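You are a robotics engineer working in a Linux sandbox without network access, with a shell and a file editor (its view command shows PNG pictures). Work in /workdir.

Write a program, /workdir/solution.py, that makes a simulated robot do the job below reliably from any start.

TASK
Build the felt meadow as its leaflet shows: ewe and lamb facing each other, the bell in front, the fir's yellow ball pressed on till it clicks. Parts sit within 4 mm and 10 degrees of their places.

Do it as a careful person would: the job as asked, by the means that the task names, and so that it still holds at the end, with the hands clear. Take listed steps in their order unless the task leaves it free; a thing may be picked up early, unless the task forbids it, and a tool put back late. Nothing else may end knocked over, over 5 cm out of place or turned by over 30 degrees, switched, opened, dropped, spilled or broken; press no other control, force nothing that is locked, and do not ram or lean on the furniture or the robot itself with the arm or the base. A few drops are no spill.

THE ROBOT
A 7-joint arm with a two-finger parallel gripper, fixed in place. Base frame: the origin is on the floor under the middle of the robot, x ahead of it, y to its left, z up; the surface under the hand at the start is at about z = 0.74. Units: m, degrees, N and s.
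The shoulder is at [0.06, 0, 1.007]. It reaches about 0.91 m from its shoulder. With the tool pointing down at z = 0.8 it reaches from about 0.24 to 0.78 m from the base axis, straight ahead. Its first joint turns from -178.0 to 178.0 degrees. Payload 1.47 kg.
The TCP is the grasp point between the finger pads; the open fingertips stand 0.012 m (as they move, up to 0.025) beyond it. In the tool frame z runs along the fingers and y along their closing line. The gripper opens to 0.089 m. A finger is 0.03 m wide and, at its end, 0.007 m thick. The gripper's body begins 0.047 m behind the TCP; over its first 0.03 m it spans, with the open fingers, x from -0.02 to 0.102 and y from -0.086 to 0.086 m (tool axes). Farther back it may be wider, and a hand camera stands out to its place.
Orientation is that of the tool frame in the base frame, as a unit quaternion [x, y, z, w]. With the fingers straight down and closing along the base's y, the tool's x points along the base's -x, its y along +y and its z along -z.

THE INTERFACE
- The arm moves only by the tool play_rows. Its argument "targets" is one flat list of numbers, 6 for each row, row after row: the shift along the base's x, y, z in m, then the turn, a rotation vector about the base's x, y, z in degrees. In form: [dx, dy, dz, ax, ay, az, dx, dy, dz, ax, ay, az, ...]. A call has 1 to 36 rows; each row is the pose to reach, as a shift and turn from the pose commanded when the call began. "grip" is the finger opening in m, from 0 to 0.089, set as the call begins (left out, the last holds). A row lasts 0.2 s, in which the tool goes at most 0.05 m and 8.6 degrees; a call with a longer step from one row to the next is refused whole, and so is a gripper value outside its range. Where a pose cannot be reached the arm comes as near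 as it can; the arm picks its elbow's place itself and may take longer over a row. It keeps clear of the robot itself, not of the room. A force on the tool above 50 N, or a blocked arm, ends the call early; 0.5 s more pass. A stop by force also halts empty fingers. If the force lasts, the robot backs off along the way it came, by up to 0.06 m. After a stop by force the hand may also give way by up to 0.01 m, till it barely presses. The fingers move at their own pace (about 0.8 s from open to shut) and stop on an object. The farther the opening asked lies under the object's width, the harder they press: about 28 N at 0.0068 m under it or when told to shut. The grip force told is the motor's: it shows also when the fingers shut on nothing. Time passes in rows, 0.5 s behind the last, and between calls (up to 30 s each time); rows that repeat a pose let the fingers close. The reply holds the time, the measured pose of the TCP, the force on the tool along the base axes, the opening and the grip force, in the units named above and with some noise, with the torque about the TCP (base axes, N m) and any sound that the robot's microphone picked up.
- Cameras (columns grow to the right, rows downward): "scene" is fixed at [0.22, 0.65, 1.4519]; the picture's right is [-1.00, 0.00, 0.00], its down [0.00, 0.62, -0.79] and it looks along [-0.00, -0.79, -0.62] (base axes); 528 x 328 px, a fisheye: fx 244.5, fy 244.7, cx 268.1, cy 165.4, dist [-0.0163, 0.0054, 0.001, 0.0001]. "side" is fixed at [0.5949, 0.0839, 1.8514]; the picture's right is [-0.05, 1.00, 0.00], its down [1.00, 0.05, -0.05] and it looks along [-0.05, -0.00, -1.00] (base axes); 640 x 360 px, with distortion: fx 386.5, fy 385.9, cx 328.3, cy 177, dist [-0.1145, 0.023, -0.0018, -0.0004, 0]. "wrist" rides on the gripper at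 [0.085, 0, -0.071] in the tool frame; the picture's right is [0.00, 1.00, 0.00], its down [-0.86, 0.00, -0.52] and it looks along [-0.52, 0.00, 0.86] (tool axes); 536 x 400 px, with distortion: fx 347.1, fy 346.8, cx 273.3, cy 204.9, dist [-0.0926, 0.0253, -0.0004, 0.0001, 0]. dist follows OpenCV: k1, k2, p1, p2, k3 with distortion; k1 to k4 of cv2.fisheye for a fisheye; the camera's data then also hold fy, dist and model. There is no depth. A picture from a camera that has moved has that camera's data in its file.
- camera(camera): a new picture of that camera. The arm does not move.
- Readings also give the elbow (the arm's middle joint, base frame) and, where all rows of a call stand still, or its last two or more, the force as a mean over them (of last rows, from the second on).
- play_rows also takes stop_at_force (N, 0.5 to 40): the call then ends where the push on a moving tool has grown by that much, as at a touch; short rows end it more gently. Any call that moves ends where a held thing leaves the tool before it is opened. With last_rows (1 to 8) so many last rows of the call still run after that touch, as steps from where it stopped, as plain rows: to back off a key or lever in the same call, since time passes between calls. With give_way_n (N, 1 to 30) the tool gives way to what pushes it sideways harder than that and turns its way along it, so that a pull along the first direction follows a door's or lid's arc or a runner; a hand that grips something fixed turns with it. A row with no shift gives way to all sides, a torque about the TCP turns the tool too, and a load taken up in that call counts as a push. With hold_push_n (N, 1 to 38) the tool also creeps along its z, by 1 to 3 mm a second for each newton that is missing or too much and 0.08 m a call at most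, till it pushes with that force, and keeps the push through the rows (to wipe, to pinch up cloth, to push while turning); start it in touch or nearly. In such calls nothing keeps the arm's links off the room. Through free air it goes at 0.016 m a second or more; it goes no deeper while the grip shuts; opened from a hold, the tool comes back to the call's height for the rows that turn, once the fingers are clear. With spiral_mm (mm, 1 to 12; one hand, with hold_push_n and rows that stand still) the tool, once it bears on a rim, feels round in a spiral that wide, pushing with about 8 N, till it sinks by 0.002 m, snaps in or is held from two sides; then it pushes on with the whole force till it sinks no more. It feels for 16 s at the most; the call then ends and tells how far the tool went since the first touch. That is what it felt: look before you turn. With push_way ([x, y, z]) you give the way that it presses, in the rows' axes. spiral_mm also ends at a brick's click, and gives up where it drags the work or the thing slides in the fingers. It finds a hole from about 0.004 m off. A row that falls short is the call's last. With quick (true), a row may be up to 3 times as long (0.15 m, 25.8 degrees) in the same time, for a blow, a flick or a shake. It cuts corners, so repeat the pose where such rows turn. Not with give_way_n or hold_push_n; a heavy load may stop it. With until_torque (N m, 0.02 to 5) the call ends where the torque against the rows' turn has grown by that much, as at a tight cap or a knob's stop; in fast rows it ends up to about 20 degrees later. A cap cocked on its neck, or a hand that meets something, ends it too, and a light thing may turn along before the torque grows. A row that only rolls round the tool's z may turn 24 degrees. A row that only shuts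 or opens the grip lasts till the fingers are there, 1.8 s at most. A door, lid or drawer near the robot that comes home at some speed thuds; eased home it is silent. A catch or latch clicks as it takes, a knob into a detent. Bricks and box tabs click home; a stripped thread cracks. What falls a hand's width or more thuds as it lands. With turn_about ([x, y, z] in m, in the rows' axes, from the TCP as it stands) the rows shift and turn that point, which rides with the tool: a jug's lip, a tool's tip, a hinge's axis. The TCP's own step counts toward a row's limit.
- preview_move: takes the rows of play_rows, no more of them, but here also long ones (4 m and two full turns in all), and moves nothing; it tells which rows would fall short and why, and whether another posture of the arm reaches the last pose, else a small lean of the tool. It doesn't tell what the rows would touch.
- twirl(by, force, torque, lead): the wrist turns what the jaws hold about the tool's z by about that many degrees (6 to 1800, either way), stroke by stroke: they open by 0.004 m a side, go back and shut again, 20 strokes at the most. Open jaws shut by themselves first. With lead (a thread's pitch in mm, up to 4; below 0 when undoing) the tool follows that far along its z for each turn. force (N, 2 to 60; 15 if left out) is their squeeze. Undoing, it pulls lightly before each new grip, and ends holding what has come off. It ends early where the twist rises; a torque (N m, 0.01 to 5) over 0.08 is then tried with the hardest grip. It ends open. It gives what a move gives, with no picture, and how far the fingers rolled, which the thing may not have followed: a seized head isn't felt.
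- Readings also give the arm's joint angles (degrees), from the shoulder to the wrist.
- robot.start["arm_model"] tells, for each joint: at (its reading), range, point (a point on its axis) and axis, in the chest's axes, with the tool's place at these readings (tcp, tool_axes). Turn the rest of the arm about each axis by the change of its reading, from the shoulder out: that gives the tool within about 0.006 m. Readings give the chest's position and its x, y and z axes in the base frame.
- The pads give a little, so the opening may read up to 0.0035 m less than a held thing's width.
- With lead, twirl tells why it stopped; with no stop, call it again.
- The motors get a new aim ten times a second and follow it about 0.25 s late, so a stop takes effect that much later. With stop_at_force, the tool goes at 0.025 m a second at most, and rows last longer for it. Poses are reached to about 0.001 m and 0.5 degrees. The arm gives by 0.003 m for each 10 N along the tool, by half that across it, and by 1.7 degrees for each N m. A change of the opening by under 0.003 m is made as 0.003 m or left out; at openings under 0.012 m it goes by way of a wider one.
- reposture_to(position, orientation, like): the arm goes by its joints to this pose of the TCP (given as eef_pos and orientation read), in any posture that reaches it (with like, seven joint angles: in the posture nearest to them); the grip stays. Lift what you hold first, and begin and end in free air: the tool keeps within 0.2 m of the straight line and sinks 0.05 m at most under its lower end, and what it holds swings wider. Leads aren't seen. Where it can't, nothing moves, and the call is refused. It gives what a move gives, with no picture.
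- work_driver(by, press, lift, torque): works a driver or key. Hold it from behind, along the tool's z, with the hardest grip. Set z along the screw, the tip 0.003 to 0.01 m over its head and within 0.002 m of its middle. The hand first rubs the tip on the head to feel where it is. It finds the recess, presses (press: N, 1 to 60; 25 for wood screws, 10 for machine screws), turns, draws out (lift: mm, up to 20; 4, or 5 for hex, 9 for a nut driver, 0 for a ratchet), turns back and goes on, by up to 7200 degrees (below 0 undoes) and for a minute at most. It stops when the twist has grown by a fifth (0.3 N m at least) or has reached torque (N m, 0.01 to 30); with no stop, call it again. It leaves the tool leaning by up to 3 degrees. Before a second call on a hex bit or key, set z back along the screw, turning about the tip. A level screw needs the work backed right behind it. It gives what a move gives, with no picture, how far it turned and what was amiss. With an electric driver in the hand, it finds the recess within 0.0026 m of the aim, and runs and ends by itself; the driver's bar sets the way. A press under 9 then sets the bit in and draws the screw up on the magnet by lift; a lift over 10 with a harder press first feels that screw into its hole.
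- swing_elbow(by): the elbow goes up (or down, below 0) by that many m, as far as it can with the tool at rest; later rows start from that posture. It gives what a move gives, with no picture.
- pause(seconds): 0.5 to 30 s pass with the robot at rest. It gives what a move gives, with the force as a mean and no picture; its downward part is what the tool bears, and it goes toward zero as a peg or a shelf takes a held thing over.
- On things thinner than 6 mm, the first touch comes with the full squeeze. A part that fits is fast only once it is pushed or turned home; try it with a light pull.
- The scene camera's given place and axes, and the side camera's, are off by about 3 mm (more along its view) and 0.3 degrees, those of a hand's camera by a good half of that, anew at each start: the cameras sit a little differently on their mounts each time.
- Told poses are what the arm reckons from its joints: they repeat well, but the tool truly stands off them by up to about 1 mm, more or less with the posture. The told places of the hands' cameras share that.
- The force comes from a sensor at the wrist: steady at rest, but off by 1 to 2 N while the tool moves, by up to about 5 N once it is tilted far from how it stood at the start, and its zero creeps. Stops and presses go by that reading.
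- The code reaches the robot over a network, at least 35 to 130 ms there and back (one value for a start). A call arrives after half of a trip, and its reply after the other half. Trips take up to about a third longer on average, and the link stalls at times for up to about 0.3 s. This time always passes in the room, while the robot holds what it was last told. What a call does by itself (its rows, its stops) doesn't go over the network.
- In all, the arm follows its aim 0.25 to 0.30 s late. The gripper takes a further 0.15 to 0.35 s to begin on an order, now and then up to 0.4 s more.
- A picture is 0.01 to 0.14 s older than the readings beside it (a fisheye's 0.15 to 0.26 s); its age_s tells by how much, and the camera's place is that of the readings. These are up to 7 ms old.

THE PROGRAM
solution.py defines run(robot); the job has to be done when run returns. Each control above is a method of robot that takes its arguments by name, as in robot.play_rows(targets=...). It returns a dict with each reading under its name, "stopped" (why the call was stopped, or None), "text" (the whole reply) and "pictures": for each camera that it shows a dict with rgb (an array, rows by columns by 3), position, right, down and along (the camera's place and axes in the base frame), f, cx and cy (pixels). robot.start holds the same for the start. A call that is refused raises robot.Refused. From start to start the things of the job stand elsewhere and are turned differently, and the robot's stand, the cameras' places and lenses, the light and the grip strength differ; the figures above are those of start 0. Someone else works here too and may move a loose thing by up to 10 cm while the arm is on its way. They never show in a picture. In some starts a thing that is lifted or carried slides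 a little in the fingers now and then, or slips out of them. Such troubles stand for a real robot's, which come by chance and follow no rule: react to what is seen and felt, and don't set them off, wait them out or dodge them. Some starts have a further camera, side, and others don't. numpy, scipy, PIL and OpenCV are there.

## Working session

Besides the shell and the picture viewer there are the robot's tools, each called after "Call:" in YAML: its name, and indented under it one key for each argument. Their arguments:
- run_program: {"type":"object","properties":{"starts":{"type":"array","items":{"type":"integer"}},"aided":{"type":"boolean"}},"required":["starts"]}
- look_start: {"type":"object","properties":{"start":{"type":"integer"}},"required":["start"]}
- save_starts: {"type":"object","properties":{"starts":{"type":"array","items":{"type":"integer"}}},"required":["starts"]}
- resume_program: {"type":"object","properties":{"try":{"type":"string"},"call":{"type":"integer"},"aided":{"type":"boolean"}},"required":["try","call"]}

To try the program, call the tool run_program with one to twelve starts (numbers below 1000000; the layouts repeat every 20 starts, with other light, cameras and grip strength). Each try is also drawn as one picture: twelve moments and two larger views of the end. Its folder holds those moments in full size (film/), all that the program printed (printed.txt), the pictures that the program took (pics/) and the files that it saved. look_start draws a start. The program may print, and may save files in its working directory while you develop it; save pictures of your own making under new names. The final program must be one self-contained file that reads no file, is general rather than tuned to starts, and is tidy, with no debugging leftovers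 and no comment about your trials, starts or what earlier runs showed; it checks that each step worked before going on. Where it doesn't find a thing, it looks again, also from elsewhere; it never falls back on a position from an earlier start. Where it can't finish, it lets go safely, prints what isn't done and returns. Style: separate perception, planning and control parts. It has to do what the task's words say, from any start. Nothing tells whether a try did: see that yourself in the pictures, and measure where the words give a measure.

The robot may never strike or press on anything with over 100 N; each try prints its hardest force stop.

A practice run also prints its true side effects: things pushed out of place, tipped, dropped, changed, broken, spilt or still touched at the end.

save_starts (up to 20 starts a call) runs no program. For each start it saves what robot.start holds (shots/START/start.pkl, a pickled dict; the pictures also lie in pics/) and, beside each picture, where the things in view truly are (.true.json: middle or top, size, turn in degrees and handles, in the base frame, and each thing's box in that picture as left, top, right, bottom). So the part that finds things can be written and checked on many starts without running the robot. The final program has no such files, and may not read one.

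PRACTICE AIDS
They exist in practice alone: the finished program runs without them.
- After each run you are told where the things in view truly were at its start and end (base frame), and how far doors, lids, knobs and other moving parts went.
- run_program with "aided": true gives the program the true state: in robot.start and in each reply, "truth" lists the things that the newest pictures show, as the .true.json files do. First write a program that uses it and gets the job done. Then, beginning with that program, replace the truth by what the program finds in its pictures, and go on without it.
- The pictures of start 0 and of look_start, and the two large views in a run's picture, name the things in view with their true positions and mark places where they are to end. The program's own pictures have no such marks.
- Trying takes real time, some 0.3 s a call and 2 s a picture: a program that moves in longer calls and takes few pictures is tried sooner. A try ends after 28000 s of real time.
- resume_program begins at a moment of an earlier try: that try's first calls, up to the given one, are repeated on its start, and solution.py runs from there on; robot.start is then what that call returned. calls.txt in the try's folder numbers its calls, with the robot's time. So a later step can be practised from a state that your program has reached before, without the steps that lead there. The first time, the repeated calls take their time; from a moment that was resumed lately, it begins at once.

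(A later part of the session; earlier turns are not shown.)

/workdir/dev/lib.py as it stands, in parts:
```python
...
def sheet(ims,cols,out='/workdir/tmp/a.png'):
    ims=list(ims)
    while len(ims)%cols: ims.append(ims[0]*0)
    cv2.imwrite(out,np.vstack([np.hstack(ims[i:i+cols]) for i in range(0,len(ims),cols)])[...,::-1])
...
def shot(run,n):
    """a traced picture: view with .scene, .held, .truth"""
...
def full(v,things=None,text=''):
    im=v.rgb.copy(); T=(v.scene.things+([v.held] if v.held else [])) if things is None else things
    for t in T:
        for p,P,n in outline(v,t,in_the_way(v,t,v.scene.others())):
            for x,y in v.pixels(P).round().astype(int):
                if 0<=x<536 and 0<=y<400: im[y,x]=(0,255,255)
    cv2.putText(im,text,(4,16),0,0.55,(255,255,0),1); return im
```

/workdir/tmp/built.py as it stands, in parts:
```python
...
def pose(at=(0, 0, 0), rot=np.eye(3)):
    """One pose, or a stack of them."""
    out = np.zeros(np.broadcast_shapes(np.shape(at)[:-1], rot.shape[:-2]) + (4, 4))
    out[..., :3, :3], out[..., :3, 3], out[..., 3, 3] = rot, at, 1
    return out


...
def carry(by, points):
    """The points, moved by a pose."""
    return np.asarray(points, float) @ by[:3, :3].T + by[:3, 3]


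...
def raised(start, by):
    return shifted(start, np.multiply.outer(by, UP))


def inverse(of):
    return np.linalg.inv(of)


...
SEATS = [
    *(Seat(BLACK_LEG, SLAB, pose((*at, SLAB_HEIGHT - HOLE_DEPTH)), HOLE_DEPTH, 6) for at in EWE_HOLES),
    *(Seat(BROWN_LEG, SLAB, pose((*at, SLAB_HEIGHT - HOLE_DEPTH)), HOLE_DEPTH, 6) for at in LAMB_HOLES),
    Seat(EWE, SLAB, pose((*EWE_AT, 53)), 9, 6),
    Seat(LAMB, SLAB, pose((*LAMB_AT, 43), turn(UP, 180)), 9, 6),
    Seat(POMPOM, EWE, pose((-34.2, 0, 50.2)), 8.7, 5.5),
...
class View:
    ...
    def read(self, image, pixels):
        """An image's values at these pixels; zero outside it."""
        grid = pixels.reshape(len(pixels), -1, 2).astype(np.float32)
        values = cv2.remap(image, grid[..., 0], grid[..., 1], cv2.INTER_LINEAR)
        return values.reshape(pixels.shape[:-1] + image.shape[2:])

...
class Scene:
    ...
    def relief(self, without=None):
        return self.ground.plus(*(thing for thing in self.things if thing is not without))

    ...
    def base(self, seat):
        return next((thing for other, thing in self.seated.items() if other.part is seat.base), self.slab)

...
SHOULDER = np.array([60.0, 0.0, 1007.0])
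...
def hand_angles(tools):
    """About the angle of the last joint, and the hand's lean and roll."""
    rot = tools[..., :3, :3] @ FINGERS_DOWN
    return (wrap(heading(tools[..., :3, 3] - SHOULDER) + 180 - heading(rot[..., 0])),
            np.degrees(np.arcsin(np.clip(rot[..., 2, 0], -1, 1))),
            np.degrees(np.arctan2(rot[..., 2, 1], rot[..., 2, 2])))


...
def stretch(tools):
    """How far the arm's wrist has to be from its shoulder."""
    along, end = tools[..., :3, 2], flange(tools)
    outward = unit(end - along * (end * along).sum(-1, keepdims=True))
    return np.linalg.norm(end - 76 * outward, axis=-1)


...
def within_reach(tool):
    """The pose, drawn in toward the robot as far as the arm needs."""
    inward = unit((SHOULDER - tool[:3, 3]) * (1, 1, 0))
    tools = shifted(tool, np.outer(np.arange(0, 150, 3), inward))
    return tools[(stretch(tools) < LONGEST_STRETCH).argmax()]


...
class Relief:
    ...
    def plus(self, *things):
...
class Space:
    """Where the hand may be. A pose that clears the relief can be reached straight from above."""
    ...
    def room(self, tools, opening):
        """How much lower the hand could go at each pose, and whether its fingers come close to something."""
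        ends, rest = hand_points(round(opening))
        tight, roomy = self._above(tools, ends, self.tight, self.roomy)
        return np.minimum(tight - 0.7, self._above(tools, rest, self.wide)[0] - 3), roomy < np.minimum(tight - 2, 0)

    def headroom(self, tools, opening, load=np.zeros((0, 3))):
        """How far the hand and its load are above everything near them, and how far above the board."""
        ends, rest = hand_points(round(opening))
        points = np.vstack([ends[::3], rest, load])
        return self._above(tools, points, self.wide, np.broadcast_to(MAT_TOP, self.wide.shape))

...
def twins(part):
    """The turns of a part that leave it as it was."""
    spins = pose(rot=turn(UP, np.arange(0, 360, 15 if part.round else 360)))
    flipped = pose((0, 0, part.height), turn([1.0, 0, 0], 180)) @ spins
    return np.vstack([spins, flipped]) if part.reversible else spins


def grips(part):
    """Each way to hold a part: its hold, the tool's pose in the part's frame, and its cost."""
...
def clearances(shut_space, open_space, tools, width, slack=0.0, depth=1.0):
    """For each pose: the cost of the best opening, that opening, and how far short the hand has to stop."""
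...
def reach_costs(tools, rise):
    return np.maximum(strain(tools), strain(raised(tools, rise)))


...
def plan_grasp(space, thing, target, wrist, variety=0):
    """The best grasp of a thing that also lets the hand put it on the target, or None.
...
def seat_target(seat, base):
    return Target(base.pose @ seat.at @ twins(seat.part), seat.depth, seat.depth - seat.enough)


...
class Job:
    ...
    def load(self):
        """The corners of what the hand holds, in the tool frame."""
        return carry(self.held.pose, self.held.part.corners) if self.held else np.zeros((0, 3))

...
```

```bash
cd /workdir && cat dev/trace.py dev/lib.py dev/show.py dev/lg.sh; ls runs; ls runs/022* | head -40
```

```text
# ---- development tracing (not part of the final program)
import sys, pickle, time, traceback, zlib
np.set_printoptions(precision=1, suppress=True, linewidth=200)
_T = dict(n=0, t=0.0, calls=0, truth={}, job=None, cpu=time.process_time(), m=None)
_CAP = 1600
class _Cap(BaseException): pass
def _log(*a): print(f"[{_T['t']:.0f}s c{_T['calls']}]", *a, flush=True)
def _truth(r):
    t = r.get('truth')
    if t: _T['truth'] = t if isinstance(t, list) else t.get('things', [])
_read0 = Arm._read
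def _read(self, reply):
    _read0(self, reply); _T['t'] = reply['time']; _T['reply'] = {k: v for k, v in reply.items() if k not in ('pictures', 'truth')}
    if 'heard' in reply.get('text', ''): _log('   HEARD', reply['text'].partition('heard')[2][:60].split('\n')[0])
    if reply.get('stopped') and 'as much as' not in reply['stopped']: _log('   STOP', reply['stopped'][:90], self.pose[:3, 3], self.force, [f.name for f in traceback.extract_stack()[-9:-2] if f.name[0] not in '_g'])
    if _T['t'] > _CAP: raise _Cap()
Arm._read = _read
_play0 = Arm.play
def _play(self, poses, *a, **k):
    _T['calls'] += (len(poses) + 35) // 36
    return _play0(self, poses, *a, **k)
Arm.play = _play
def _picture(self):
    r = self.robot.camera(camera='wrist'); _T['calls'] += 1; _T['n'] += 1; _truth(r); j = _T['job']; sc = j.scene
    p = dict(r['pictures']['wrist']); p['jpg'] = cv2.imencode('.png', p.pop('rgb'))[1]
    pickle.dump(dict(picture=p, state=_T['reply'], truth=_T['truth'], tone=sc.tone, mount=sc.mount, where=[f.name for f in traceback.extract_stack()[-7:-1]],
                     things=[(t.part.name, t.pose) for t in sc.others()], seated={SEATS.index(s): sc.others().index(t) for s, t in sc.seated.items()},
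                     held=j.held and (j.held.part.name, j.held.pose, j.held.part.holds.index(j.hold))), open(f"v{_T['n']:03d}.pkl", 'wb'))
    return r['pictures']['wrist']
Arm.picture = _picture
def _wrap(cls, name, show):
    f = getattr(cls, name); static = isinstance(cls.__dict__[name], staticmethod)
    def g(self, *a, **k):
        pre = [x.pose.copy() if isinstance(x, Thing) else self.base(x).pose.copy() if isinstance(x, Seat) and cls is Scene else None for x in a]
        out = f(*a, **k) if static else f(self, *a, **k); s = show(self, a, out, pre)
        if s: _log(s)
        return out
    setattr(cls, name, g)
_match0 = match
def match(thing, views, others):
    m = _match0(thing, views, others); _T.setdefault('ms', []).append((thing, m)); del _T['ms'][:-3]; return m
_m = lambda m: f"m{m.seen:.2f}/{m.fill:.2f}/{m.edge:.2f}"
def _d(a, b, part, R=np.eye(3), at=None):
    at = part.middle if at is None else at
    return f"d{(carry(b, at) - carry(a, at)) @ R} r{swing(a, b) @ R}"
_N = {'black leg':BLACK_LEG,'brown leg':BROWN_LEG,'ewe body':EWE,'lamb body':LAMB,'ewe head':EWE_HEAD,'lamb head':LAMB_HEAD,'bell collar':COLLAR,'tail pompom':POMPOM,'felt top ball':BALL,'largest fir tier':TIERS[0],'large fir tier':TIERS[1],'small fir tier':TIERS[2],'smallest fir tier':TIERS[3],'fir trunk':TRUNK}
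def _vs(thing, tool=np.eye(4)):
    c = carry(thing.pose, (thing.part.corners.min(0) + thing.part.corners.max(0)) / 2)
    T = [t for t in _T['truth'] if _N.get(t['name']) is thing.part]
    if not T: return ''
    t = min(T, key=lambda t: np.linalg.norm(np.array(t['centre']) * 1000 - c))
    return f"TRUE{(np.array(t['centre']) * 1000 - c) @ tool[:3, :3]} tilt{t.get('tilt')}" + ('' if thing.part.round else f" yaw{wrap(t['yaw'] - heading(thing.pose[:3, 0])):.0f}")
def _seated(s, a, o, p):
    goal = s.base(a[0]).pose @ a[0].at; t, m = max(_T['ms'], key=lambda pair: pair[1].score - 0.01 * gap(pair[0].pose, goal))
    return f"  v{_T['n']} seated {a[0].part.name} {'NONE' if o is None else 'ok'} {_d(goal, t.pose, t.part)} {_m(m)} {_vs(Thing(a[0].part, goal))}"
_wrap(Scene, 'take_stock', lambda s, a, o, p: 'stock ' + '; '.join(f"{t.part.name[:7]} {carry(inverse(s.board.pose), t.middle)[:2].round().astype(int)} t{t.tilt:.0f}" for t in s.things if not s.on_stand(t)) + f" | on stands {sum(s.on_stand(t) for t in s.things)} mount {s.mount[:3,3]}")
_wrap(Scene, 'update', lambda s, a, o, p: f"  v{_T['n']} update {a[0].part.name} {o} d{a[0].middle - carry(p[0], a[0].part.middle)} tilt{a[0].tilt:.0f} " + ' '.join(_m(_match0(a[0], [v], s.others(a[0]))) for v in a[1][-2:]) + ' ' + _vs(a[0]))
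_wrap(Scene, 'fit_held', lambda s, a, o, p: f"  v{_T['n']} held {_d(p[0], o.pose, a[0].part, a[2].tool[:3,:3], a[1].at)} {_m(_match0(o, [a[2]], []))} {_vs(o, a[2].tool)}")
_wrap(Scene, 'fit_base', lambda s, a, o, p: f"  v{_T['n']} base {'' if o else 'NONE'} {_d(p[0], _T['ms'][-1][0].pose, a[0].base, at=np.add(a[0].at[:3,3], UP*a[0].depth))} {_m(_T['ms'][-1][1])}")
_wrap(Scene, 'fit_seated', _seated)
_wrap(Job, 'take', lambda s, a, o, p: f"TAKE {a[0].part.name} h{a[0].part.holds.index(a[1].hold)} at{carry(a[1].held, a[1].hold.at)} ang{np.array(hand_angles(a[1].tool))} w{s.arm.opening:.1f} gf{s.arm.squeeze}")
_wrap(Job, 'park', lambda s, a, o, p: "PARKED")
_wrap(Job, 'survey', lambda s, a, o, p: "SURVEYED")
_wrap(Job, 'review', lambda s, a, o, p: f"REVIEWED {[x.part.name for x in s.missing()]}")
_wrap(Job, 'press', lambda s, a, o, p: f"  PRESSED {a[0].part.name} click {s.arm.clicked}")
_wrap(Arm, 'holds', lambda s, a, o, p: '' if o else f"  NOHOLD w{s.opening:.1f} gf{s.squeeze} for {a[0]}")
_feel0 = Arm.feel
def _feel(self, goal, force, step=5):
    o = _feel0(self, goal, force, step)
    if o: _T.setdefault('touch', []).append(round(float(self.pose[2, 3] - goal[2, 3]), 1))
    return o
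Arm.feel = _feel
_ins0 = Job.insert
def _ins(self, seat, placing):
    _T['touch'] = []; o = _ins0(self, seat, placing)
    _log(f"  insert {o} short{placing.short:.1f} T{_T['touch']} ang{np.array(hand_angles(self.arm.pose))} F{self.arm.force}"); return o
Job.insert = _ins
_init0 = Job.__init__
def _init(self, robot): _T['job'] = self; _init0(self, robot)
Job.__init__ = _init
_tr0 = Trouble.__init__
def _tr(self, *a): _tr0(self, *a); _log('   raise', str(a[0])[:70], [f.name for f in traceback.extract_stack()[-7:-1] if f.name[0] != '_' and f.name != 'g'])
Trouble.__init__ = _tr
_run0 = run
def run(robot):
    out = sys.stdout; sys.stdout = open('log.txt', 'w'); _truth(robot.start)
    try: _run0(robot)
    except _Cap: print('Stopped: CAP')
    except Exception: traceback.print_exc(file=sys.stdout)
    _log('END cpu', round(time.process_time() - _T['cpu'])); sys.stdout.flush(); sys.stdout = out
    print(''.join(l for l in open('log.txt') if l.startswith(('Trouble', 'Stopped', 'Not done', 'The meadow')) or 'Error' in l or 'END' in l)[-700:])
import pickle,glob,os,time,sys
_src=''.join(open(f).read() for f in sorted(glob.glob('/workdir/src/*.py')))
open('/workdir/tmp/built.py','w').write(_src); sys.path.insert(0,'/workdir/tmp')
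exec(compile(_src,'/workdir/tmp/built.py','exec'))
np.set_printoptions(precision=2,suppress=True,linewidth=170)
def rd(f): return pickle.load(open(f,'rb'))
def toolpose(s): return pose(1000*np.array(s['eef_pos']),Rotation.from_quat(s['orientation']).as_matrix())
def load(f,tone=None,mount=CAMERA):
    r=rd(f); p=r['pictures']['wrist']; s=r['state']
    v=View(p,toolpose(s),1000*s['grip_width'],board_tone(p['rgb']) if tone is None else tone,mount); v.rgb=p['rgb']; v.tool=toolpose(s); v.name=os.path.basename(f)[:-4]; v.opening=1000*s['grip_width']; return v
PAL=dict(mat=(120,80,170),grass=(110,200,60),fir=(0,100,70),wood=(230,170,70),beige=(0,220,220),brown=(130,60,20),white=(255,255,255),dark=(60,60,60),red=(255,0,0),yellow=(255,255,0),cloth=(170,130,0),shade=(0,0,120))
def labels(v):
    im=sum(v._chances[n][...,None]/255*np.array(c) for n,c in PAL.items()); im[~v.clear]=im[~v.clear]*0.5+[100,0,60]; return im.astype(np.uint8)
def crop(v,things,others=(),size=240,text='',centre=None,span=None,img=None):
    t=things[0]; uv=v.pixels(carry(t.pose,t.part.corners)); m=(uv.max(0)+uv.min(0))/2 if centre is None else centre; sc=size/(span or (uv.max(0)-uv.min(0)).max()*1.15+14)
    im=cv2.warpAffine(v.rgb if img is None else img,np.array([[-sc,0,size/2+m[0]*sc],[0,-sc,size/2+m[1]*sc]]),(size,size),flags=cv2.INTER_CUBIC)
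    for t in things:
        for p,P,n in outline(v,t,in_the_way(v,t,others)):
            for q in v.pixels(P): 
                x,y=np.round(size/2-(q-m)*sc).astype(int)
                if 0<=x<size and 0<=y<size: im[y:y+2,x:x+2]=(0,255,255)
    for k,l in enumerate(text.split('\n')): cv2.putText(im,l,(2,12+13*k),0,0.42,(255,255,0),1)
    return im
def sheet(ims,cols,out='/workdir/tmp/a.png'):
    ims=list(ims)
    while len(ims)%cols: ims.append(ims[0]*0)
    cv2.imwrite(out,np.vstack([np.hstack(ims[i:i+cols]) for i in range(0,len(ims),cols)])[...,::-1])
NAMES={'meadow slab':SLAB,'black leg':BLACK_LEG,'brown leg':BROWN_LEG,'ewe body':EWE,'lamb body':LAMB,'ewe head':EWE_HEAD,'lamb head':LAMB_HEAD,'bell collar':COLLAR,'tail pompom':POMPOM,'felt top ball':BALL,'largest fir tier':TIERS[0],'large fir tier':TIERS[1],'small fir tier':TIERS[2],'smallest fir tier':TIERS[3],'fir trunk':TRUNK}
SETS=(0,2,3,4,6,8,11,12,13,16,19)
def truth(i):
    T=rd(f'/workdir/data/{i}/things.pkl'); out={}
    for n,t in T.items():
        if n in NAMES:
            p=NAMES[n]; R=turn(UP,t['yaw']); c=(p.corners.min(0)+p.corners.max(0))/2; out[p]=Thing(p,pose(np.array(t['centre'])*1000-R@c,R)); out[p].true=t
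    t=T['fir trunk']; RB=turn(UP,t['yaw']); o=np.array(t['centre'])*1000-RB@[230,-40,0]; o[2]=740; out[BOARD]=Thing(BOARD,pose(o,RB))
    return out
PARTS={p.name:p for p in [BOARD,*NAMES.values()]}
_M={}
def mount_of(run):
    if run not in _M:
        _M[run]=CAMERA; _M[run]=calibrate([shot(run,n) for n in range(1,5)])
    return _M[run]
def shot(run,n):
    """a traced picture: view with .scene, .held, .truth"""
    r=rd(f'/workdir/runs/{run}/v{n:03d}.pkl'); p=r['picture']; p['rgb']=cv2.imdecode(p['jpg'],1); s=r['state']
    if run<'021': r['mount']=mount_of(run)
    v=View(p,toolpose(s),1000*s['grip_width'],r['tone'] if r['tone'] is not None else board_tone(p['rgb']),r['mount']); v.rgb=p['rgb']; v.tool=toolpose(s); v.r=r
    sc=v.scene=Scene(); T=[Thing(PARTS[n],q) for n,q in r['things']]; sc.tone,sc.mount=r['tone'],r['mount']
    if T:
        sc.things=[t for t in T if t.part not in (BOARD,SLAB)]; sc.lay_out(*[t for t in T if t.part in (BOARD,SLAB)]); sc.seated={SEATS[i]:T[k] for i,k in r['seated'].items()}
    v.held=r['held'] and Thing(PARTS[r['held'][0]],v.tool@r['held'][1]); v.hold=r['held'] and v.held.part.holds[r['held'][2]]
    v.truth=[t for t in r['truth'] if t['name'] in NAMES]
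    return v
def full(v,things=None,text=''):
    im=v.rgb.copy(); T=(v.scene.things+([v.held] if v.held else [])) if things is None else things
    for t in T:
        for p,P,n in outline(v,t,in_the_way(v,t,v.scene.others())):
            for x,y in v.pixels(P).round().astype(int):
                if 0<=x<536 and 0<=y<400: im[y,x]=(0,255,255)
    cv2.putText(im,text,(4,16),0,0.55,(255,255,0),1); return im
exec(open('/workdir/dev/lib.py').read())
ns=[int(a) for a in sys.argv[2:]]; sheet([full(shot(sys.argv[1],n),text=f'v{n}') for n in ns],min(3,len(ns)) if len(ns)!=4 else 2)
#!/bin/bash
# lg.sh run from-pattern lines
sed -n "/$2/,\$p" /workdir/runs/$1/log.txt | head -${3:-40} | sed -e 's/ \+/ /g' -e 's/\[ /[/g' -e 's/ \]/]/g' -e 's/touches(above end)/T/' | cut -c1-${4:-150}
002_start9
003_start9
004_start9
005_start17
006_start9
007_start9
008_start9
009_start9
010_start9
011_start9
012_start9
013_start29
013_start49
013_start69
014_start49
014_start9
015_start13
015_start2
016_start0
016_start11
016_start12
016_start16
016_start19
016_start3
016_start4
016_start6
016_start8
018_start3
018_start9
019_start3
019_start9
020_start11
020_start16
020_start2
020_start29
020_start4
020_start69
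021_start13
022_start0
022_start1
022_start10
022_start13
022_start14
022_start15
022_start17
022_start18
022_start3
022_start5
022_start7
022_start8
runs/022_start0:
calls.txt
film
film.png
log.txt
pics
printed.txt
solution.py
v001.pkl
v002.pkl
v003.pkl
v004.pkl
v005.pkl
v006.pkl
v007.pkl
v008.pkl
v009.pkl
v010.pkl
v011.pkl
v012.pkl
v013.pkl
v014.pkl
v015.pkl
v016.pkl
v017.pkl
v018.pkl
v019.pkl
v020.pkl
v021.pkl
v022.pkl
v023.pkl
v024.pkl
v025.pkl
v026.pkl
v027.pkl
v028.pkl
v029.pkl
v030.pkl
v031.pkl
v032.pkl
```

```bash
cd /workdir && for r in 1 18 13; do echo "== $r"; grep -n "raise" runs/022_start$r/log.txt | head -8 | cut -c1-200; done; echo; dev/lg.sh 022_start13 "TAKE yellow" 24 170
```

```text
== 1
116:[582s c371]    raise there is no way to grip the small tier ['run', 'run', 'build', 'fill', 'step', 'approach']
122:[595s c380]    raise there is no way to grip the small tier ['run', 'run', 'build', 'fill', 'step', 'approach']
128:[608s c389]    raise there is no way to grip the small tier ['run', 'run', 'build', 'fill', 'step', 'approach']
134:[621s c398]    raise there is no way to grip the small tier ['run', 'run', 'build', 'fill', 'step', 'approach']
140:[634s c407]    raise there is no way to grip the small tier ['run', 'run', 'build', 'fill', 'step', 'approach']
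146:[648s c416]    raise there is no way to grip the small tier ['run', 'run', 'build', 'fill', 'step', 'approach']
152:[661s c425]    raise there is no way to grip the small tier ['run', 'run', 'build', 'fill', 'step', 'approach']
158:[674s c434]    raise there is no way to grip the small tier ['run', 'run', 'build', 'fill', 'step', 'approach']
== 18
79:[409s c279]    raise the ewe's head is not where it was ['build', 'fill', 'step', 'approach', 'update']
116:[589s c387]    raise there is no free way ['fill', 'step', 'approach', 'hover', 'go', 'plan_route']
119:[592s c390]    raise there is no free way ['fill', 'step', 'approach', 'hover', 'go', 'plan_route']
122:[595s c393]    raise there is no free way ['fill', 'step', 'approach', 'hover', 'go', 'plan_route']
125:[598s c396]    raise there is no free way ['fill', 'step', 'approach', 'hover', 'go', 'plan_route']
152:[795s c492]    raise the small tier could not be put in its place ['<module>', 'run', 'run', 'build', 'fill']
== 13
176:[855s c555]    raise the smallest tier does not sit in its place ['run', 'run', 'build', 'fill', 'step', 'confirm']
184:[942s c602]    raise the smallest tier is not to be seen ['run', 'run', 'build', 'fill', 'step', 'search']
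189:[959s c609]    raise the smallest tier does not sit in its place ['run', 'run', 'build', 'fill', 'step', 'confirm']
197:[1046s c656]    raise the smallest tier is not to be seen ['run', 'run', 'build', 'fill', 'step', 'search']
202:[1109s c694]    raise the smallest tier is not to be seen ['run', 'run', 'build', 'fill', 'step', 'search']
207:[1172s c732]    raise the smallest tier is not to be seen ['run', 'run', 'build', 'fill', 'step', 'search']
212:[1190s c739]    raise the smallest tier does not sit in its place ['run', 'run', 'build', 'fill', 'step', 'confirm']
220:[1277s c786]    raise the smallest tier is not to be seen ['run', 'run', 'build', 'fill', 'step', 'search']

[754s c501] TAKE yellow ball h0 at[4. 0. 21.9] ang[32.6 -8. -3.8] w18.7 gf6.0
[756s c503] v101 held d[-1. -0. 1.3] r[-0. -0.1 -0.] m0.87/0.76/0.59 
[756s c503] v101 base d[0. 0.1 0.] r[-0. 0. -0.] m0.21/0.96/0.94
[765s c509] insert True short0.0 T[12.7, 10.8] ang[-0.4 -7.2 -0.7] F[0.9 0. 0.7]
[770s c513] v102 seated yellow ball ok d[0.4 1.7 10.3] r[-0.6 0.2 0.] m1.00/0.99/0.91 
[773s c515] v103 seated yellow ball ok d[-1. 2.6 5.6] r[-0.9 -0.6 -0.] m1.00/0.99/0.83 
[780s c517] v104 seated yellow ball ok d[-1. 2.6 5.4] r[-1. -0.5 0.] m1.00/0.98/0.82 
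[804s c534] HEARD : snap
[805s c535] PRESSED yellow ball click True
[809s c538] v105 seated yellow ball ok d[0. 0.1 0.8] r[0.1 -0.1 0.] m1.00/0.99/0.94 
[817s c544] v108 seated ewe's body ok d[0.1 -0.6 -0.8] r[-0.1 0.7 1.1] m0.70/0.96/0.86 TRUE[1.1 -1.5 0.2] tilt0 yaw0
[817s c544] v108 seated lamb's body ok d[-0.1 -0.8 -1.5] r[0. -1. 0.1] m0.79/0.94/0.88 TRUE[1. -1.2 0.1] tilt0 yaw0
[817s c544] v108 seated tail pompom ok d[0.3 0.2 0.4] r[-0.1 0.1 0.] m1.00/0.97/0.54 TRUE[0.9 0. 0.8] tilt0
[817s c544] v108 seated collar ok d[-0.2 -0.2 0.5] r[-0.2 -0.6 0.3] m0.33/0.67/0.69 TRUE[0.9 -1.4 1.5] tilt0 yaw0
[817s c544] v108 seated ewe's head ok d[-0.5 -0.1 1.1] r[0.4 -0.2 -0.6] m1.00/0.94/0.71 TRUE[0.1 -0.6 1.4] tilt0 yaw-1
[817s c544] v108 seated lamb's head ok d[0.6 0.5 1.8] r[-0.8 0.8 -0.9] m1.00/0.85/0.73 TRUE[1. -0.2 1.2] tilt0 yaw-1
[817s c544] v108 seated largest tier ok d[1. -0.2 0.8] r[-0.7 -0.4 -0.] m0.57/0.99/0.75 
[817s c544] v108 seated large tier NONE d[-0.5 -0.3 0.2] r[-0.4 -0.1 -0.] m0.65/1.00/0.37 
[817s c544] v108 seated small tier NONE d[-0.8 -0.1 0.5] r[-0.3 0. 0.] m0.75/1.00/0.32 
[817s c544] v108 seated smallest tier NONE d[0.4 -0.5 -0.2] r[0.2 0.1 0.] m0.82/0.98/0.38 
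[817s c544] v108 seated yellow ball ok d[0.1 0.1 -0.3] r[0.1 0.1 -0.] m1.00/0.98/0.90 
[817s c544] REVIEWED ['large tier', 'small tier', 'smallest tier']
[828s c546] v109 seated large tier ok d[0.4 -1. 1.8] r[0.7 0.2 -0.] m0.47/1.00/0.51 TRUE[0.4 -0.7 -0.] tilt0
[838s c549] v110 seated small tier ok d[-1.3 0.1 2.1] r[-0.4 -0.5 0.] m0.60/1.00/0.52 
```

```bash
cd /workdir && cat tmp/p3.py; cat tmp/s2.py; nproc; free -g | head -2
```

```text
exec(open('dev/lib.py').read())
import json
for d in sorted(glob.glob('shots/*'),key=lambda d:int(d.split('/')[1])):
    i=int(d.split('/')[1])
    if i>=40: continue
    T={}
    for f in glob.glob(d+'/**/*.true.json',recursive=True):
        j=json.load(open(f)); 
        for t in (j if isinstance(j,list) else j['things']): T[t['name']]=t
    out=[]
    for n in ('ewe body','lamb body','ewe head','lamb head','bell collar'):
        if n not in T: out.append(n[:6]+' ?'); continue
        t=T[n]; p=NAMES[n]; R=turn(UP,t['yaw']); c=(p.corners.min(0)+p.corners.max(0))/2; at=np.array(t['centre'])*1000-R@c; at[2]=749; P=pose(at,R)
        holds,local,own=zip(*grips(p)); picks=P@np.array(local); st=reach_costs(picks,25)+np.array(own); k=st.argmin()
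        if not st[k]<3: out.append(f"{n[:6]} r{np.linalg.norm((at-SHOULDER)[:2]):.0f} cost{st[k]:.1f} s{stretch(picks[k]):.0f} min{stretch(picks)[abs(hand_angles(picks)[1])<50].min():.0f}")
    print(i,out)
exec(open('/workdir/dev/lib.py').read())
# run part-name n...: crop of that part (as known after the view, from the next record) with and without overlay
run,name=sys.argv[1:3]; ims=[]; ims2=[]; ns=list(map(int,sys.argv[3:]))
for n in ns:
    v=shot(run,n); nx=rd(f'/workdir/runs/{run}/v{n+1:03d}.pkl') if os.path.exists(f'/workdir/runs/{run}/v{n+1:03d}.pkl') else v.r
    c=[Thing(PARTS[a],q) for a,q in nx['things'] if a==name] or [t for t in v.scene.things+[v.held] if t and t.part.name==name]
    t=c[0]; sz=1200//max(len(ns),4); uv=v.pixels(carry(t.pose,t.part.corners)); span=(uv.max(0)-uv.min(0)).max()*1.7+14
    ims.append(crop(v,[t],[],sz,text=f'v{n}',span=span)); a=crop(v,[t],[],sz,span=span); 
    m=(uv.max(0)+uv.min(0))/2; sc=sz/span; ims2.append(cv2.warpAffine(v.rgb,np.array([[-sc,0,sz/2+m[0]*sc],[0,-sc,sz/2+m[1]*sc]]),(sz,sz),flags=cv2.INTER_CUBIC))
sheet(ims+ims2,len(ns))
2
               total        used        free      shared  buff/cache   available
Mem:               3           0           3           0           0           3
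```

```bash
cd /workdir && python tmp/s2.py 022_start13 "smallest tier" 106 108 111 112 113; dev/lg.sh 022_start13 "v110 seated" 12 170
```

```text
[838s c549] v110 seated small tier ok d[-1.3 0.1 2.1] r[-0.4 -0.5 0.] m0.60/1.00/0.52 
[844s c551] v111 seated smallest tier ok d[0.6 1.3 4.5] r[-0.4 0.2 -0.] m0.49/0.99/0.40 
[847s c553] v112 seated smallest tier NONE d[0.3 0.4 2.] r[-0.2 0.3 -0.] m0.49/0.99/0.32 
[855s c555] v113 seated smallest tier NONE d[0. 0.2 1.] r[-0.1 0. -0.] m0.65/0.99/0.36 
[855s c555] raise the smallest tier does not sit in its place ['run', 'run', 'build', 'fill', 'step', 'confirm']
Trouble with the smallest tier: the smallest tier does not sit in its place
[862s c558] v114 seated smallest tier NONE d[0.8 1.3 4.1] r[-0.4 0.2 -0.] m0.49/0.99/0.36 
[865s c560] v115 seated smallest tier NONE d[0.3 0.4 1.2] r[-0.2 0.2 0.] m0.49/0.99/0.30 
[872s c562] v116 seated smallest tier NONE d[0.2 0.4 1.2] r[-0.2 0. -0.] m0.64/0.99/0.37 
[934s c598] v134 seated smallest tier ok d[0.9 1.2 4.3] r[-0.4 0.3 -0.] m0.48/0.99/0.41 
[936s c600] v135 seated smallest tier NONE d[0.5 0.4 1.8] r[-0.2 0.2 0.] m0.49/0.99/0.32 
[942s c602] v136 seated smallest tier NONE d[0.1 0.2 0.4] r[0. 0.4 0.] m0.64/0.98/0.36 
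```

View /workdir/tmp/a.png

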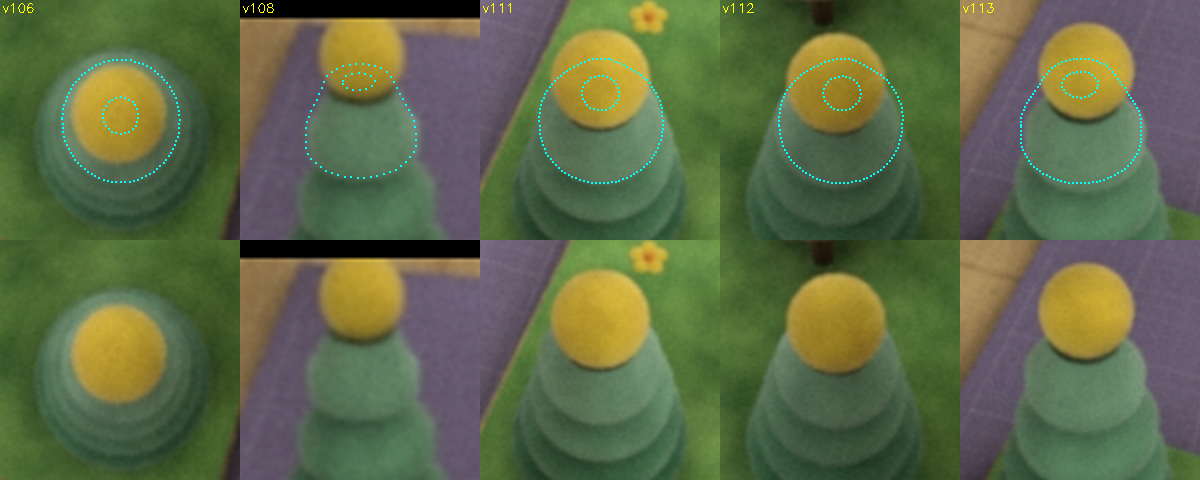

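```bash
cd /workdir && sed -n 108,122p runs/022_start18/log.txt | cut -c1-200; sed -n 106,117p runs/022_start1/log.txt | cut -c1-200
cat > tmp/p4.py <<'E'
exec(open('dev/lib.py').read())
run,n,name=sys.argv[1],int(sys.argv[2]),sys.argv[3]
v=shot(run,n); sc=v.scene; th=[t for t in sc.things if t.part.name==name][0]
print('thing',th.middle,th.tilt,'board frame',carry(inverse(sc.board.pose),th.middle), 'r',np.linalg.norm((th.middle-SHOULDER)[:2]))
seat=[s for s in SEATS if s.part is th.part][0]
space=Space(sc.relief(th)); 
holds,local,own=zip(*grips(th.part)); picks=(th.pose@twins(th.part))@np.array(local)[:,None]
st=reach_costs(picks,25); print('reachable',np.isfinite(st).sum(),'min stretch',stretch(picks)[abs(hand_angles(picks)[1])<60].min())
ok=np.argwhere(np.isfinite(st)); T=picks[tuple(ok.T)]
if len(T):
    c,o,s=clearances(space,Space(space.relief.plus(th)),T,holds[0].width); print('clear',np.isfinite(c).sum(),'least short',s.min(), 'leans',np.unique(hand_angles(T)[1].round()))
    k=s.argmin(); print('best',np.array(hand_angles(T[k])),carry(inverse(th.pose),T[k][:3,3]))
g=plan_grasp(space,th,seat_target(seat,sc.base(seat)),0); print('grasp',g and (g.tool[:3,3],np.array(hand_angles(g.tool)),stretch(g.tool),g.opening))
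sheet([full(v)],1)
E
python tmp/p4.py 022_start1 $(grep "update small tier" runs/022_start1/log.txt | sed -n 4p | sed 's/.* v\([0-9]*\) .*/\1/') "small tier"
```

```text
[551s c367]   v66 update large tier False d[ 0.6 -2.4  4.7] tilt2 m1.00/0.97/0.89 TRUE[-0.5  1.  -4.7] tilt0
[554s c369]   v67 update large tier True d[-1.1  0.7 -4.2] tilt0 m1.00/0.97/0.84 m1.00/0.98/0.84 TRUE[ 0.6  0.3 -0.5] tilt0
[563s c375] TAKE large tier h0 at[-8.   0.  18.8] ang[  0.6 -22.5   0. ] w47.7 gf26.6
[566s c377]   v68 held d[ 0.7  0.  -0.1] r[ 0.3 -1.9  0. ] m0.96/0.90/0.91 TRUE[-0.1  0.1  1.3] tilt1
[566s c377]   v68 base  d[-0.2  0.1  0. ] r[-0.1 -0.1 -0. ] m0.28/0.97/0.86
[579s c381]   insert True short0.0 T[6.8] ang[ -0.5 -24.5  -0.1] F[-0.1 -0.2  1. ]
[584s c385]   v69 seated large tier ok d[0.8 1.4 2. ] r[-0.6  0.5 -0. ] m0.87/0.98/0.66 TRUE[ 0.6  0.4 -0.4] tilt0
[589s c387]   v70 update small tier False d[ 0.4 -2.1  6.5] tilt1 m1.00/0.93/0.88 TRUE[-0.8  0.  -6.4] tilt0
[589s c387]    raise there is no free way ['fill', 'step', 'approach', 'hover', 'go', 'plan_route']
Trouble with the small tier: there is no free way
[592s c390]   v71 update small tier False d[-0.2  0.4 -0.9] tilt1 m1.00/0.94/0.89 TRUE[-0.6 -0.3 -5.5] tilt0
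[592s c390]    raise there is no free way ['fill', 'step', 'approach', 'hover', 'go', 'plan_route']
Trouble with the small tier: there is no free way
[595s c393]   v72 update small tier False d[-0.3  0.1  0.2] tilt1 m1.00/0.94/0.90 TRUE[-0.2 -0.5 -5.7] tilt0
[595s c393]    raise there is no free way ['fill', 'step', 'approach', 'hover', 'go', 'plan_route']
[535s c342]   v65 update large tier True d[-0.  -0.2  0.5] tilt0 m1.00/0.97/0.86 m1.00/0.97/0.90 TRUE[-0.1 -0.2 -0.6] tilt0
[547s c350] TAKE large tier h0 at[ 0.   0.  18.8] ang[-26.1   0.   -0. ] w48.4 gf27.3
[549s c352]   v66 held d[-1.  -0.   1.2] r[ 0.2 -0.5 -0. ] m0.97/0.93/0.86 
[549s c352]   v66 base  d[0.3 0.4 0. ] r[-0.2  0.1  0. ] m0.41/0.99/0.95
[564s c359]   insert True short0.8 T[] ang[-28.1   0.1   0.6] F[ 0.3  0.3 -0.6]
[570s c363]   v67 seated large tier ok d[ 1.3 -0.1  0.9] r[ 0.3  0.7 -0. ] m0.89/0.98/0.64 
[573s c365]   v68 update small tier True d[ 0.4 -0.3 -0. ] tilt25 m1.00/0.98/0.97 
[575s c367]   v69 update small tier True d[ 0.2  0.1 -0.7] tilt25 m1.00/0.98/0.95 m1.00/0.98/0.95 
[578s c369]   v70 update small tier True d[ 0.  -0.1  1.7] tilt25 m1.00/0.97/0.95 m1.00/0.98/0.96 
[582s c371]   v71 update small tier True d[ 0.1  0.  -0.3] tilt25 m1.00/0.97/0.96 m1.00/0.97/0.96 
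[582s c371]    raise there is no way to grip the small tier ['run', 'run', 'build', 'fill', 'step', 'approach']
Trouble with the small tier: there is no way to grip the small tier
thing [909.02  68.15 760.83] 24.696637080886624 board frame [365.42 160.14  20.8 ] r 851.748629757298
reachable 163 min stretch 604.6298575466809
clear 20 least short 0.0 leans [-59. -58. -52. -51. -48. -45. -44. -41. -38. -36. -34. -31.]
best [ 40.66 -58.93 -28.28] [-18.74   0.    16.04]
grasp None
```

View /workdir/tmp/a.png

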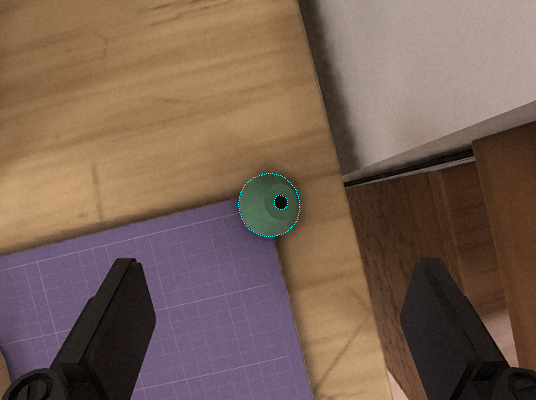

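```bash
cd /workdir && python tmp/p4.py 022_start18 71 "small tier"; cat >> tmp/p4.py <<'E'
if g:
    top = carry(th.pose, th.part.corners)[:, 2].max()
    goal=within_reach(raised(g.tool, 45 + max(top - g.tool[2, 3], 0))); sp=Space(sc.relief())
    print('goal',goal[:3,3],stretch(goal),'headroom',sp.headroom(goal[None],88),sp.headroom(goal[None],g.opening),'start',v.tool[:3,3],stretch(v.tool),sp.headroom(v.tool[None],88))
    for dz in (0,20,40,80): print(dz, sp.room(raised(g.tool,dz)[None],g.opening), sp.headroom(raised(g.tool,dz)[None],g.opening)[0], sp.headroom(raised(g.tool,dz)[None],88)[0],stretch(raised(g.tool,dz)))
E
python tmp/p4.py 022_start18 71 "small tier" | tail -5
```

```text
thing [863.83  31.95 765.41] 0.8922175174473072 board frame [359.58 152.19  25.4 ] r 804.462595672592
reachable 631 min stretch 559.6197285479772
clear 116 least short 0.0 leans [-60. -59. -52. -45. -44. -37. -30. -29. -22.  37.  44.  45.  52.  59.  60.]
best [  7.69 -59.14  -0.47] [-15.28   0.    18.94]
grasp (array([855.09,  27.67, 780.48]), array([-22.65, -36.87,  -0.8 ]), np.float64(601.9570826013666), np.float64(54.8))
goal [855.09  27.67 825.48] 598.6785076456556 headroom [array([-1919.6], dtype=float32), array([58.34])] [array([51.76], dtype=float32), array([51.02])] start [830.   57.9 861.8] 603.243652984001 [array([77.12], dtype=float32), array([95.29])]
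0 (array([6.], dtype=float32), array([False])) [6.76] [-1964.6] 601.9570826013666
20 (array([26.], dtype=float32), array([False])) [26.76] [-1944.6] 600.0924421939611
40 (array([46.], dtype=float32), array([False])) [46.76] [-1924.6] 598.879385353332
80 (array([86.], dtype=float32), array([False])) [86.76] [-1884.6] 598.4239284517647
```

View /workdir/tmp/a.png

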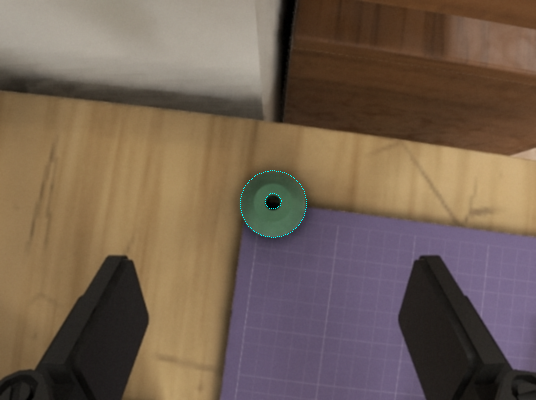

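```bash
cd /workdir && cat > tmp/t1.py <<'E'
import glob,json,numpy as np
for d in sorted(glob.glob('shots/*'),key=lambda d:int(d.split('/')[1])):
    i=int(d.split('/')[1])
    if i>=20: continue
    T={}
    for k in (i,i+20):
      for f in glob.glob(f'shots/{k}/**/*.true.json',recursive=True):
        j=json.load(open(f))
        for t in (j if isinstance(j,list) else j['things']): T[t['name']]=t
    print(i,[(n[:12],t['tilt']) for n,t in T.items() if t.get('tilt',0)>3], 'missing',[n for n in ('felt top ball','tail pompom') if n not in T], [ (n[:4],np.round(np.array(T[n]['centre'])*1000).tolist()) for n in ('felt top ball','tail pompom') if n in T])
E
python tmp/t1.py; grep -h "TAKE yellow\|TAKE tail" runs/022*/log.txt | cut -c1-120 | head -40
```

```text
0 [('lamb body', 13), ('lamb head', 24)] missing ['felt top ball'] [('tail', [370.0, 231.0, 757.0])]
1 [] missing ['felt top ball'] [('tail', [324.0, 277.0, 757.0])]
2 [('ewe head', 62)] missing ['felt top ball'] [('tail', [329.0, 459.0, 757.0])]
3 [('ewe head', 51)] missing ['felt top ball'] [('tail', [208.0, 450.0, 757.0])]
4 [('ewe head', 48)] missing ['felt top ball'] [('tail', [290.0, 364.0, 757.0])]
5 [] missing ['felt top ball'] [('tail', [445.0, 531.0, 757.0])]
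6 [('lamb head', 17)] missing ['felt top ball'] [('tail', [297.0, 413.0, 757.0])]
7 [] missing ['felt top ball'] [('tail', [457.0, 509.0, 757.0])]
8 [('tail pompom', 94)] missing ['felt top ball'] [('tail', [93.0, 543.0, 748.0])]
9 [] missing ['felt top ball'] [('tail', [560.0, 101.0, 757.0])]
10 [] missing ['felt top ball'] [('tail', [235.0, 441.0, 757.0])]
11 [] missing ['felt top ball'] [('tail', [346.0, 585.0, 757.0])]
12 [('lamb body', 19)] missing ['felt top ball'] [('tail', [485.0, 430.0, 757.0])]
13 [] missing ['felt top ball'] [('tail', [320.0, 394.0, 757.0])]
14 [] missing ['felt top ball'] [('tail', [352.0, 313.0, 757.0])]
15 [] missing ['felt top ball'] [('tail', [366.0, 422.0, 757.0])]
16 [('lamb body', 15), ('large fir ti', 20)] missing ['felt top ball'] [('tail', [220.0, 467.0, 757.0])]
17 [] missing ['felt top ball'] [('tail', [159.0, 361.0, 757.0])]
18 [] missing ['felt top ball'] [('tail', [398.0, 404.0, 757.0])]
19 [('lamb head', 18)] missing ['felt top ball'] [('tail', [238.0, 276.0, 757.0])]
[446s c274] TAKE tail pompom h0 at[-4.   0.  20.5] ang[-78.5   2.4   3.7] w14.0 gf5.2
[468s c288] TAKE tail pompom h0 at[ 4.   0.  20.5] ang[-1.7 10.5  2.4] w14.0 gf4.7
[490s c303] TAKE tail pompom h0 at[ 0.   0.  20.5] ang[-44.7  -1.9   5.1] w14.0 gf4.7
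[873s c518] TAKE yellow ball h0 at[ 0.   0.  19.1] ang[44.1 -2.7  0.2] w18.5 gf5.0
[343s c222] TAKE tail pompom h0 at[ 0.  0. 22.] ang[-81.7  -0.3  -7.7] w13.7 gf4.1
[380s c261] TAKE tail pompom h0 at[-4.   0.  20.5] ang[-24.5  -1.1   5.1] w13.7 gf3.7
[387s c266] TAKE tail pompom h0 at[ 0.   0.  20.5] ang[-41.8   9.    1.4] w14.4 gf4.0
[409s c281] TAKE tail pompom h0 at[ 4.   0.  20.5] ang[-35.3   8.8   0.1] w14.4 gf3.5
[432s c298] TAKE tail pompom h0 at[ 0.   0.  20.5] ang[40.3 -5.9  0.2] w14.4 gf4.4
[754s c501] TAKE yellow ball h0 at[ 4.   0.  21.9] ang[32.6 -8.  -3.8] w18.7 gf6.0
[377s c260] TAKE tail pompom h0 at[-0.  0. 22.] ang[51.  -8.3  3.8] w14.0 gf4.6
[400s c276] TAKE tail pompom h0 at[-4.   0.  20.5] ang[-39.7   1.9   2.6] w14.0 gf4.6
[421s c291] TAKE tail pompom h0 at[ 0.   0.  20.5] ang[48.7 -3.  -3.1] w14.3 gf3.9
[753s c504] TAKE yellow ball h0 at[-0.   0.  19.1] ang[19.5 -2.5 -1. ] w18.7 gf5.5
[414s c280] TAKE tail pompom h0 at[-4.   0.  20.5] ang[-41.    2.2   3.6] w14.4 gf4.5
[435s c294] TAKE tail pompom h0 at[ 0.   0.  20.5] ang[23.9 -1.1 -1. ] w14.4 gf4.8
[755s c494] TAKE yellow ball h0 at[-4.   0.  19.1] ang[26.1 -8.2 -2.3] w18.9 gf3.8
[419s c278] TAKE tail pompom h0 at[-4.   0.  20.5] ang[-50.3   2.6   1.5] w14.0 gf3.0
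[455s c303] TAKE tail pompom h0 at[ 4.   0.  20.5] ang[-48.6  16.4  -0.3] w14.0 gf4.4
[476s c317] TAKE tail pompom h0 at[-4.   0.  20.5] ang[27.7 -5.4  1.3] w13.3 gf2.6
[361s c246] TAKE tail pompom h0 at[ 0.   0.  20.5] ang[24.3 -6.9  1.2] w14.1 gf5.0
[382s c260] TAKE tail pompom h0 at[-4.   0.  20.5] ang[43.6 -0.8  0.3] w14.0 gf4.2
[704s c461] TAKE yellow ball h0 at[-4.   0.  19.1] ang[-20.6  -2.2   0.8] w17.8 gf3.8
[814s c529] TAKE yellow ball h0 at[ 4.   0.  21.9] ang[-10.5  -4.5   1.7] w18.5 gf4.1
[838s c546] TAKE yellow ball h0 at[-4.   0.  19.1] ang[110.4   2.1   0.7] w18.5 gf4.7
[868s c564] TAKE yellow ball h0 at[-4.   0.  19.1] ang[11.4 -4.9  2.3] w17.8 gf5.2
[358s c236] TAKE tail pompom h0 at[ 0.  0. 22.] ang[-18.    3.1   4.4] w14.1 gf5.3
[694s c441] TAKE yellow ball h0 at[-0.   0.  19.1] ang[-10.1  -2.4   2.2] w17.9 gf5.4
[387s c261] TAKE tail pompom h0 at[ 0.  0. 22.] ang[ 7.   3.4 -0.4] w13.5 gf4.1
[703s c464] TAKE yellow ball h0 at[ 4.   0.  19.1] ang[14.6  1.6  0.3] w18.9 gf4.3
[401s c271] TAKE tail pompom h0 at[-8.  0. 22.] ang[-55.3 -35.8   5.8] w13.7 gf3.0
[430s c285] TAKE tail pompom h0 at[-11.5   0.   22. ] ang[118.  -54.8   6.2] w13.9 gf4.0
[456s c300] TAKE tail pompom h0 at[-4.  0. 22.] ang[-19.7 -40.    1.2] w13.7 gf3.5
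[481s c317] TAKE tail pompom h0 at[ 0.   0.  20.5] ang[57.1 -1.1  2.1] w14.4 gf2.4
```

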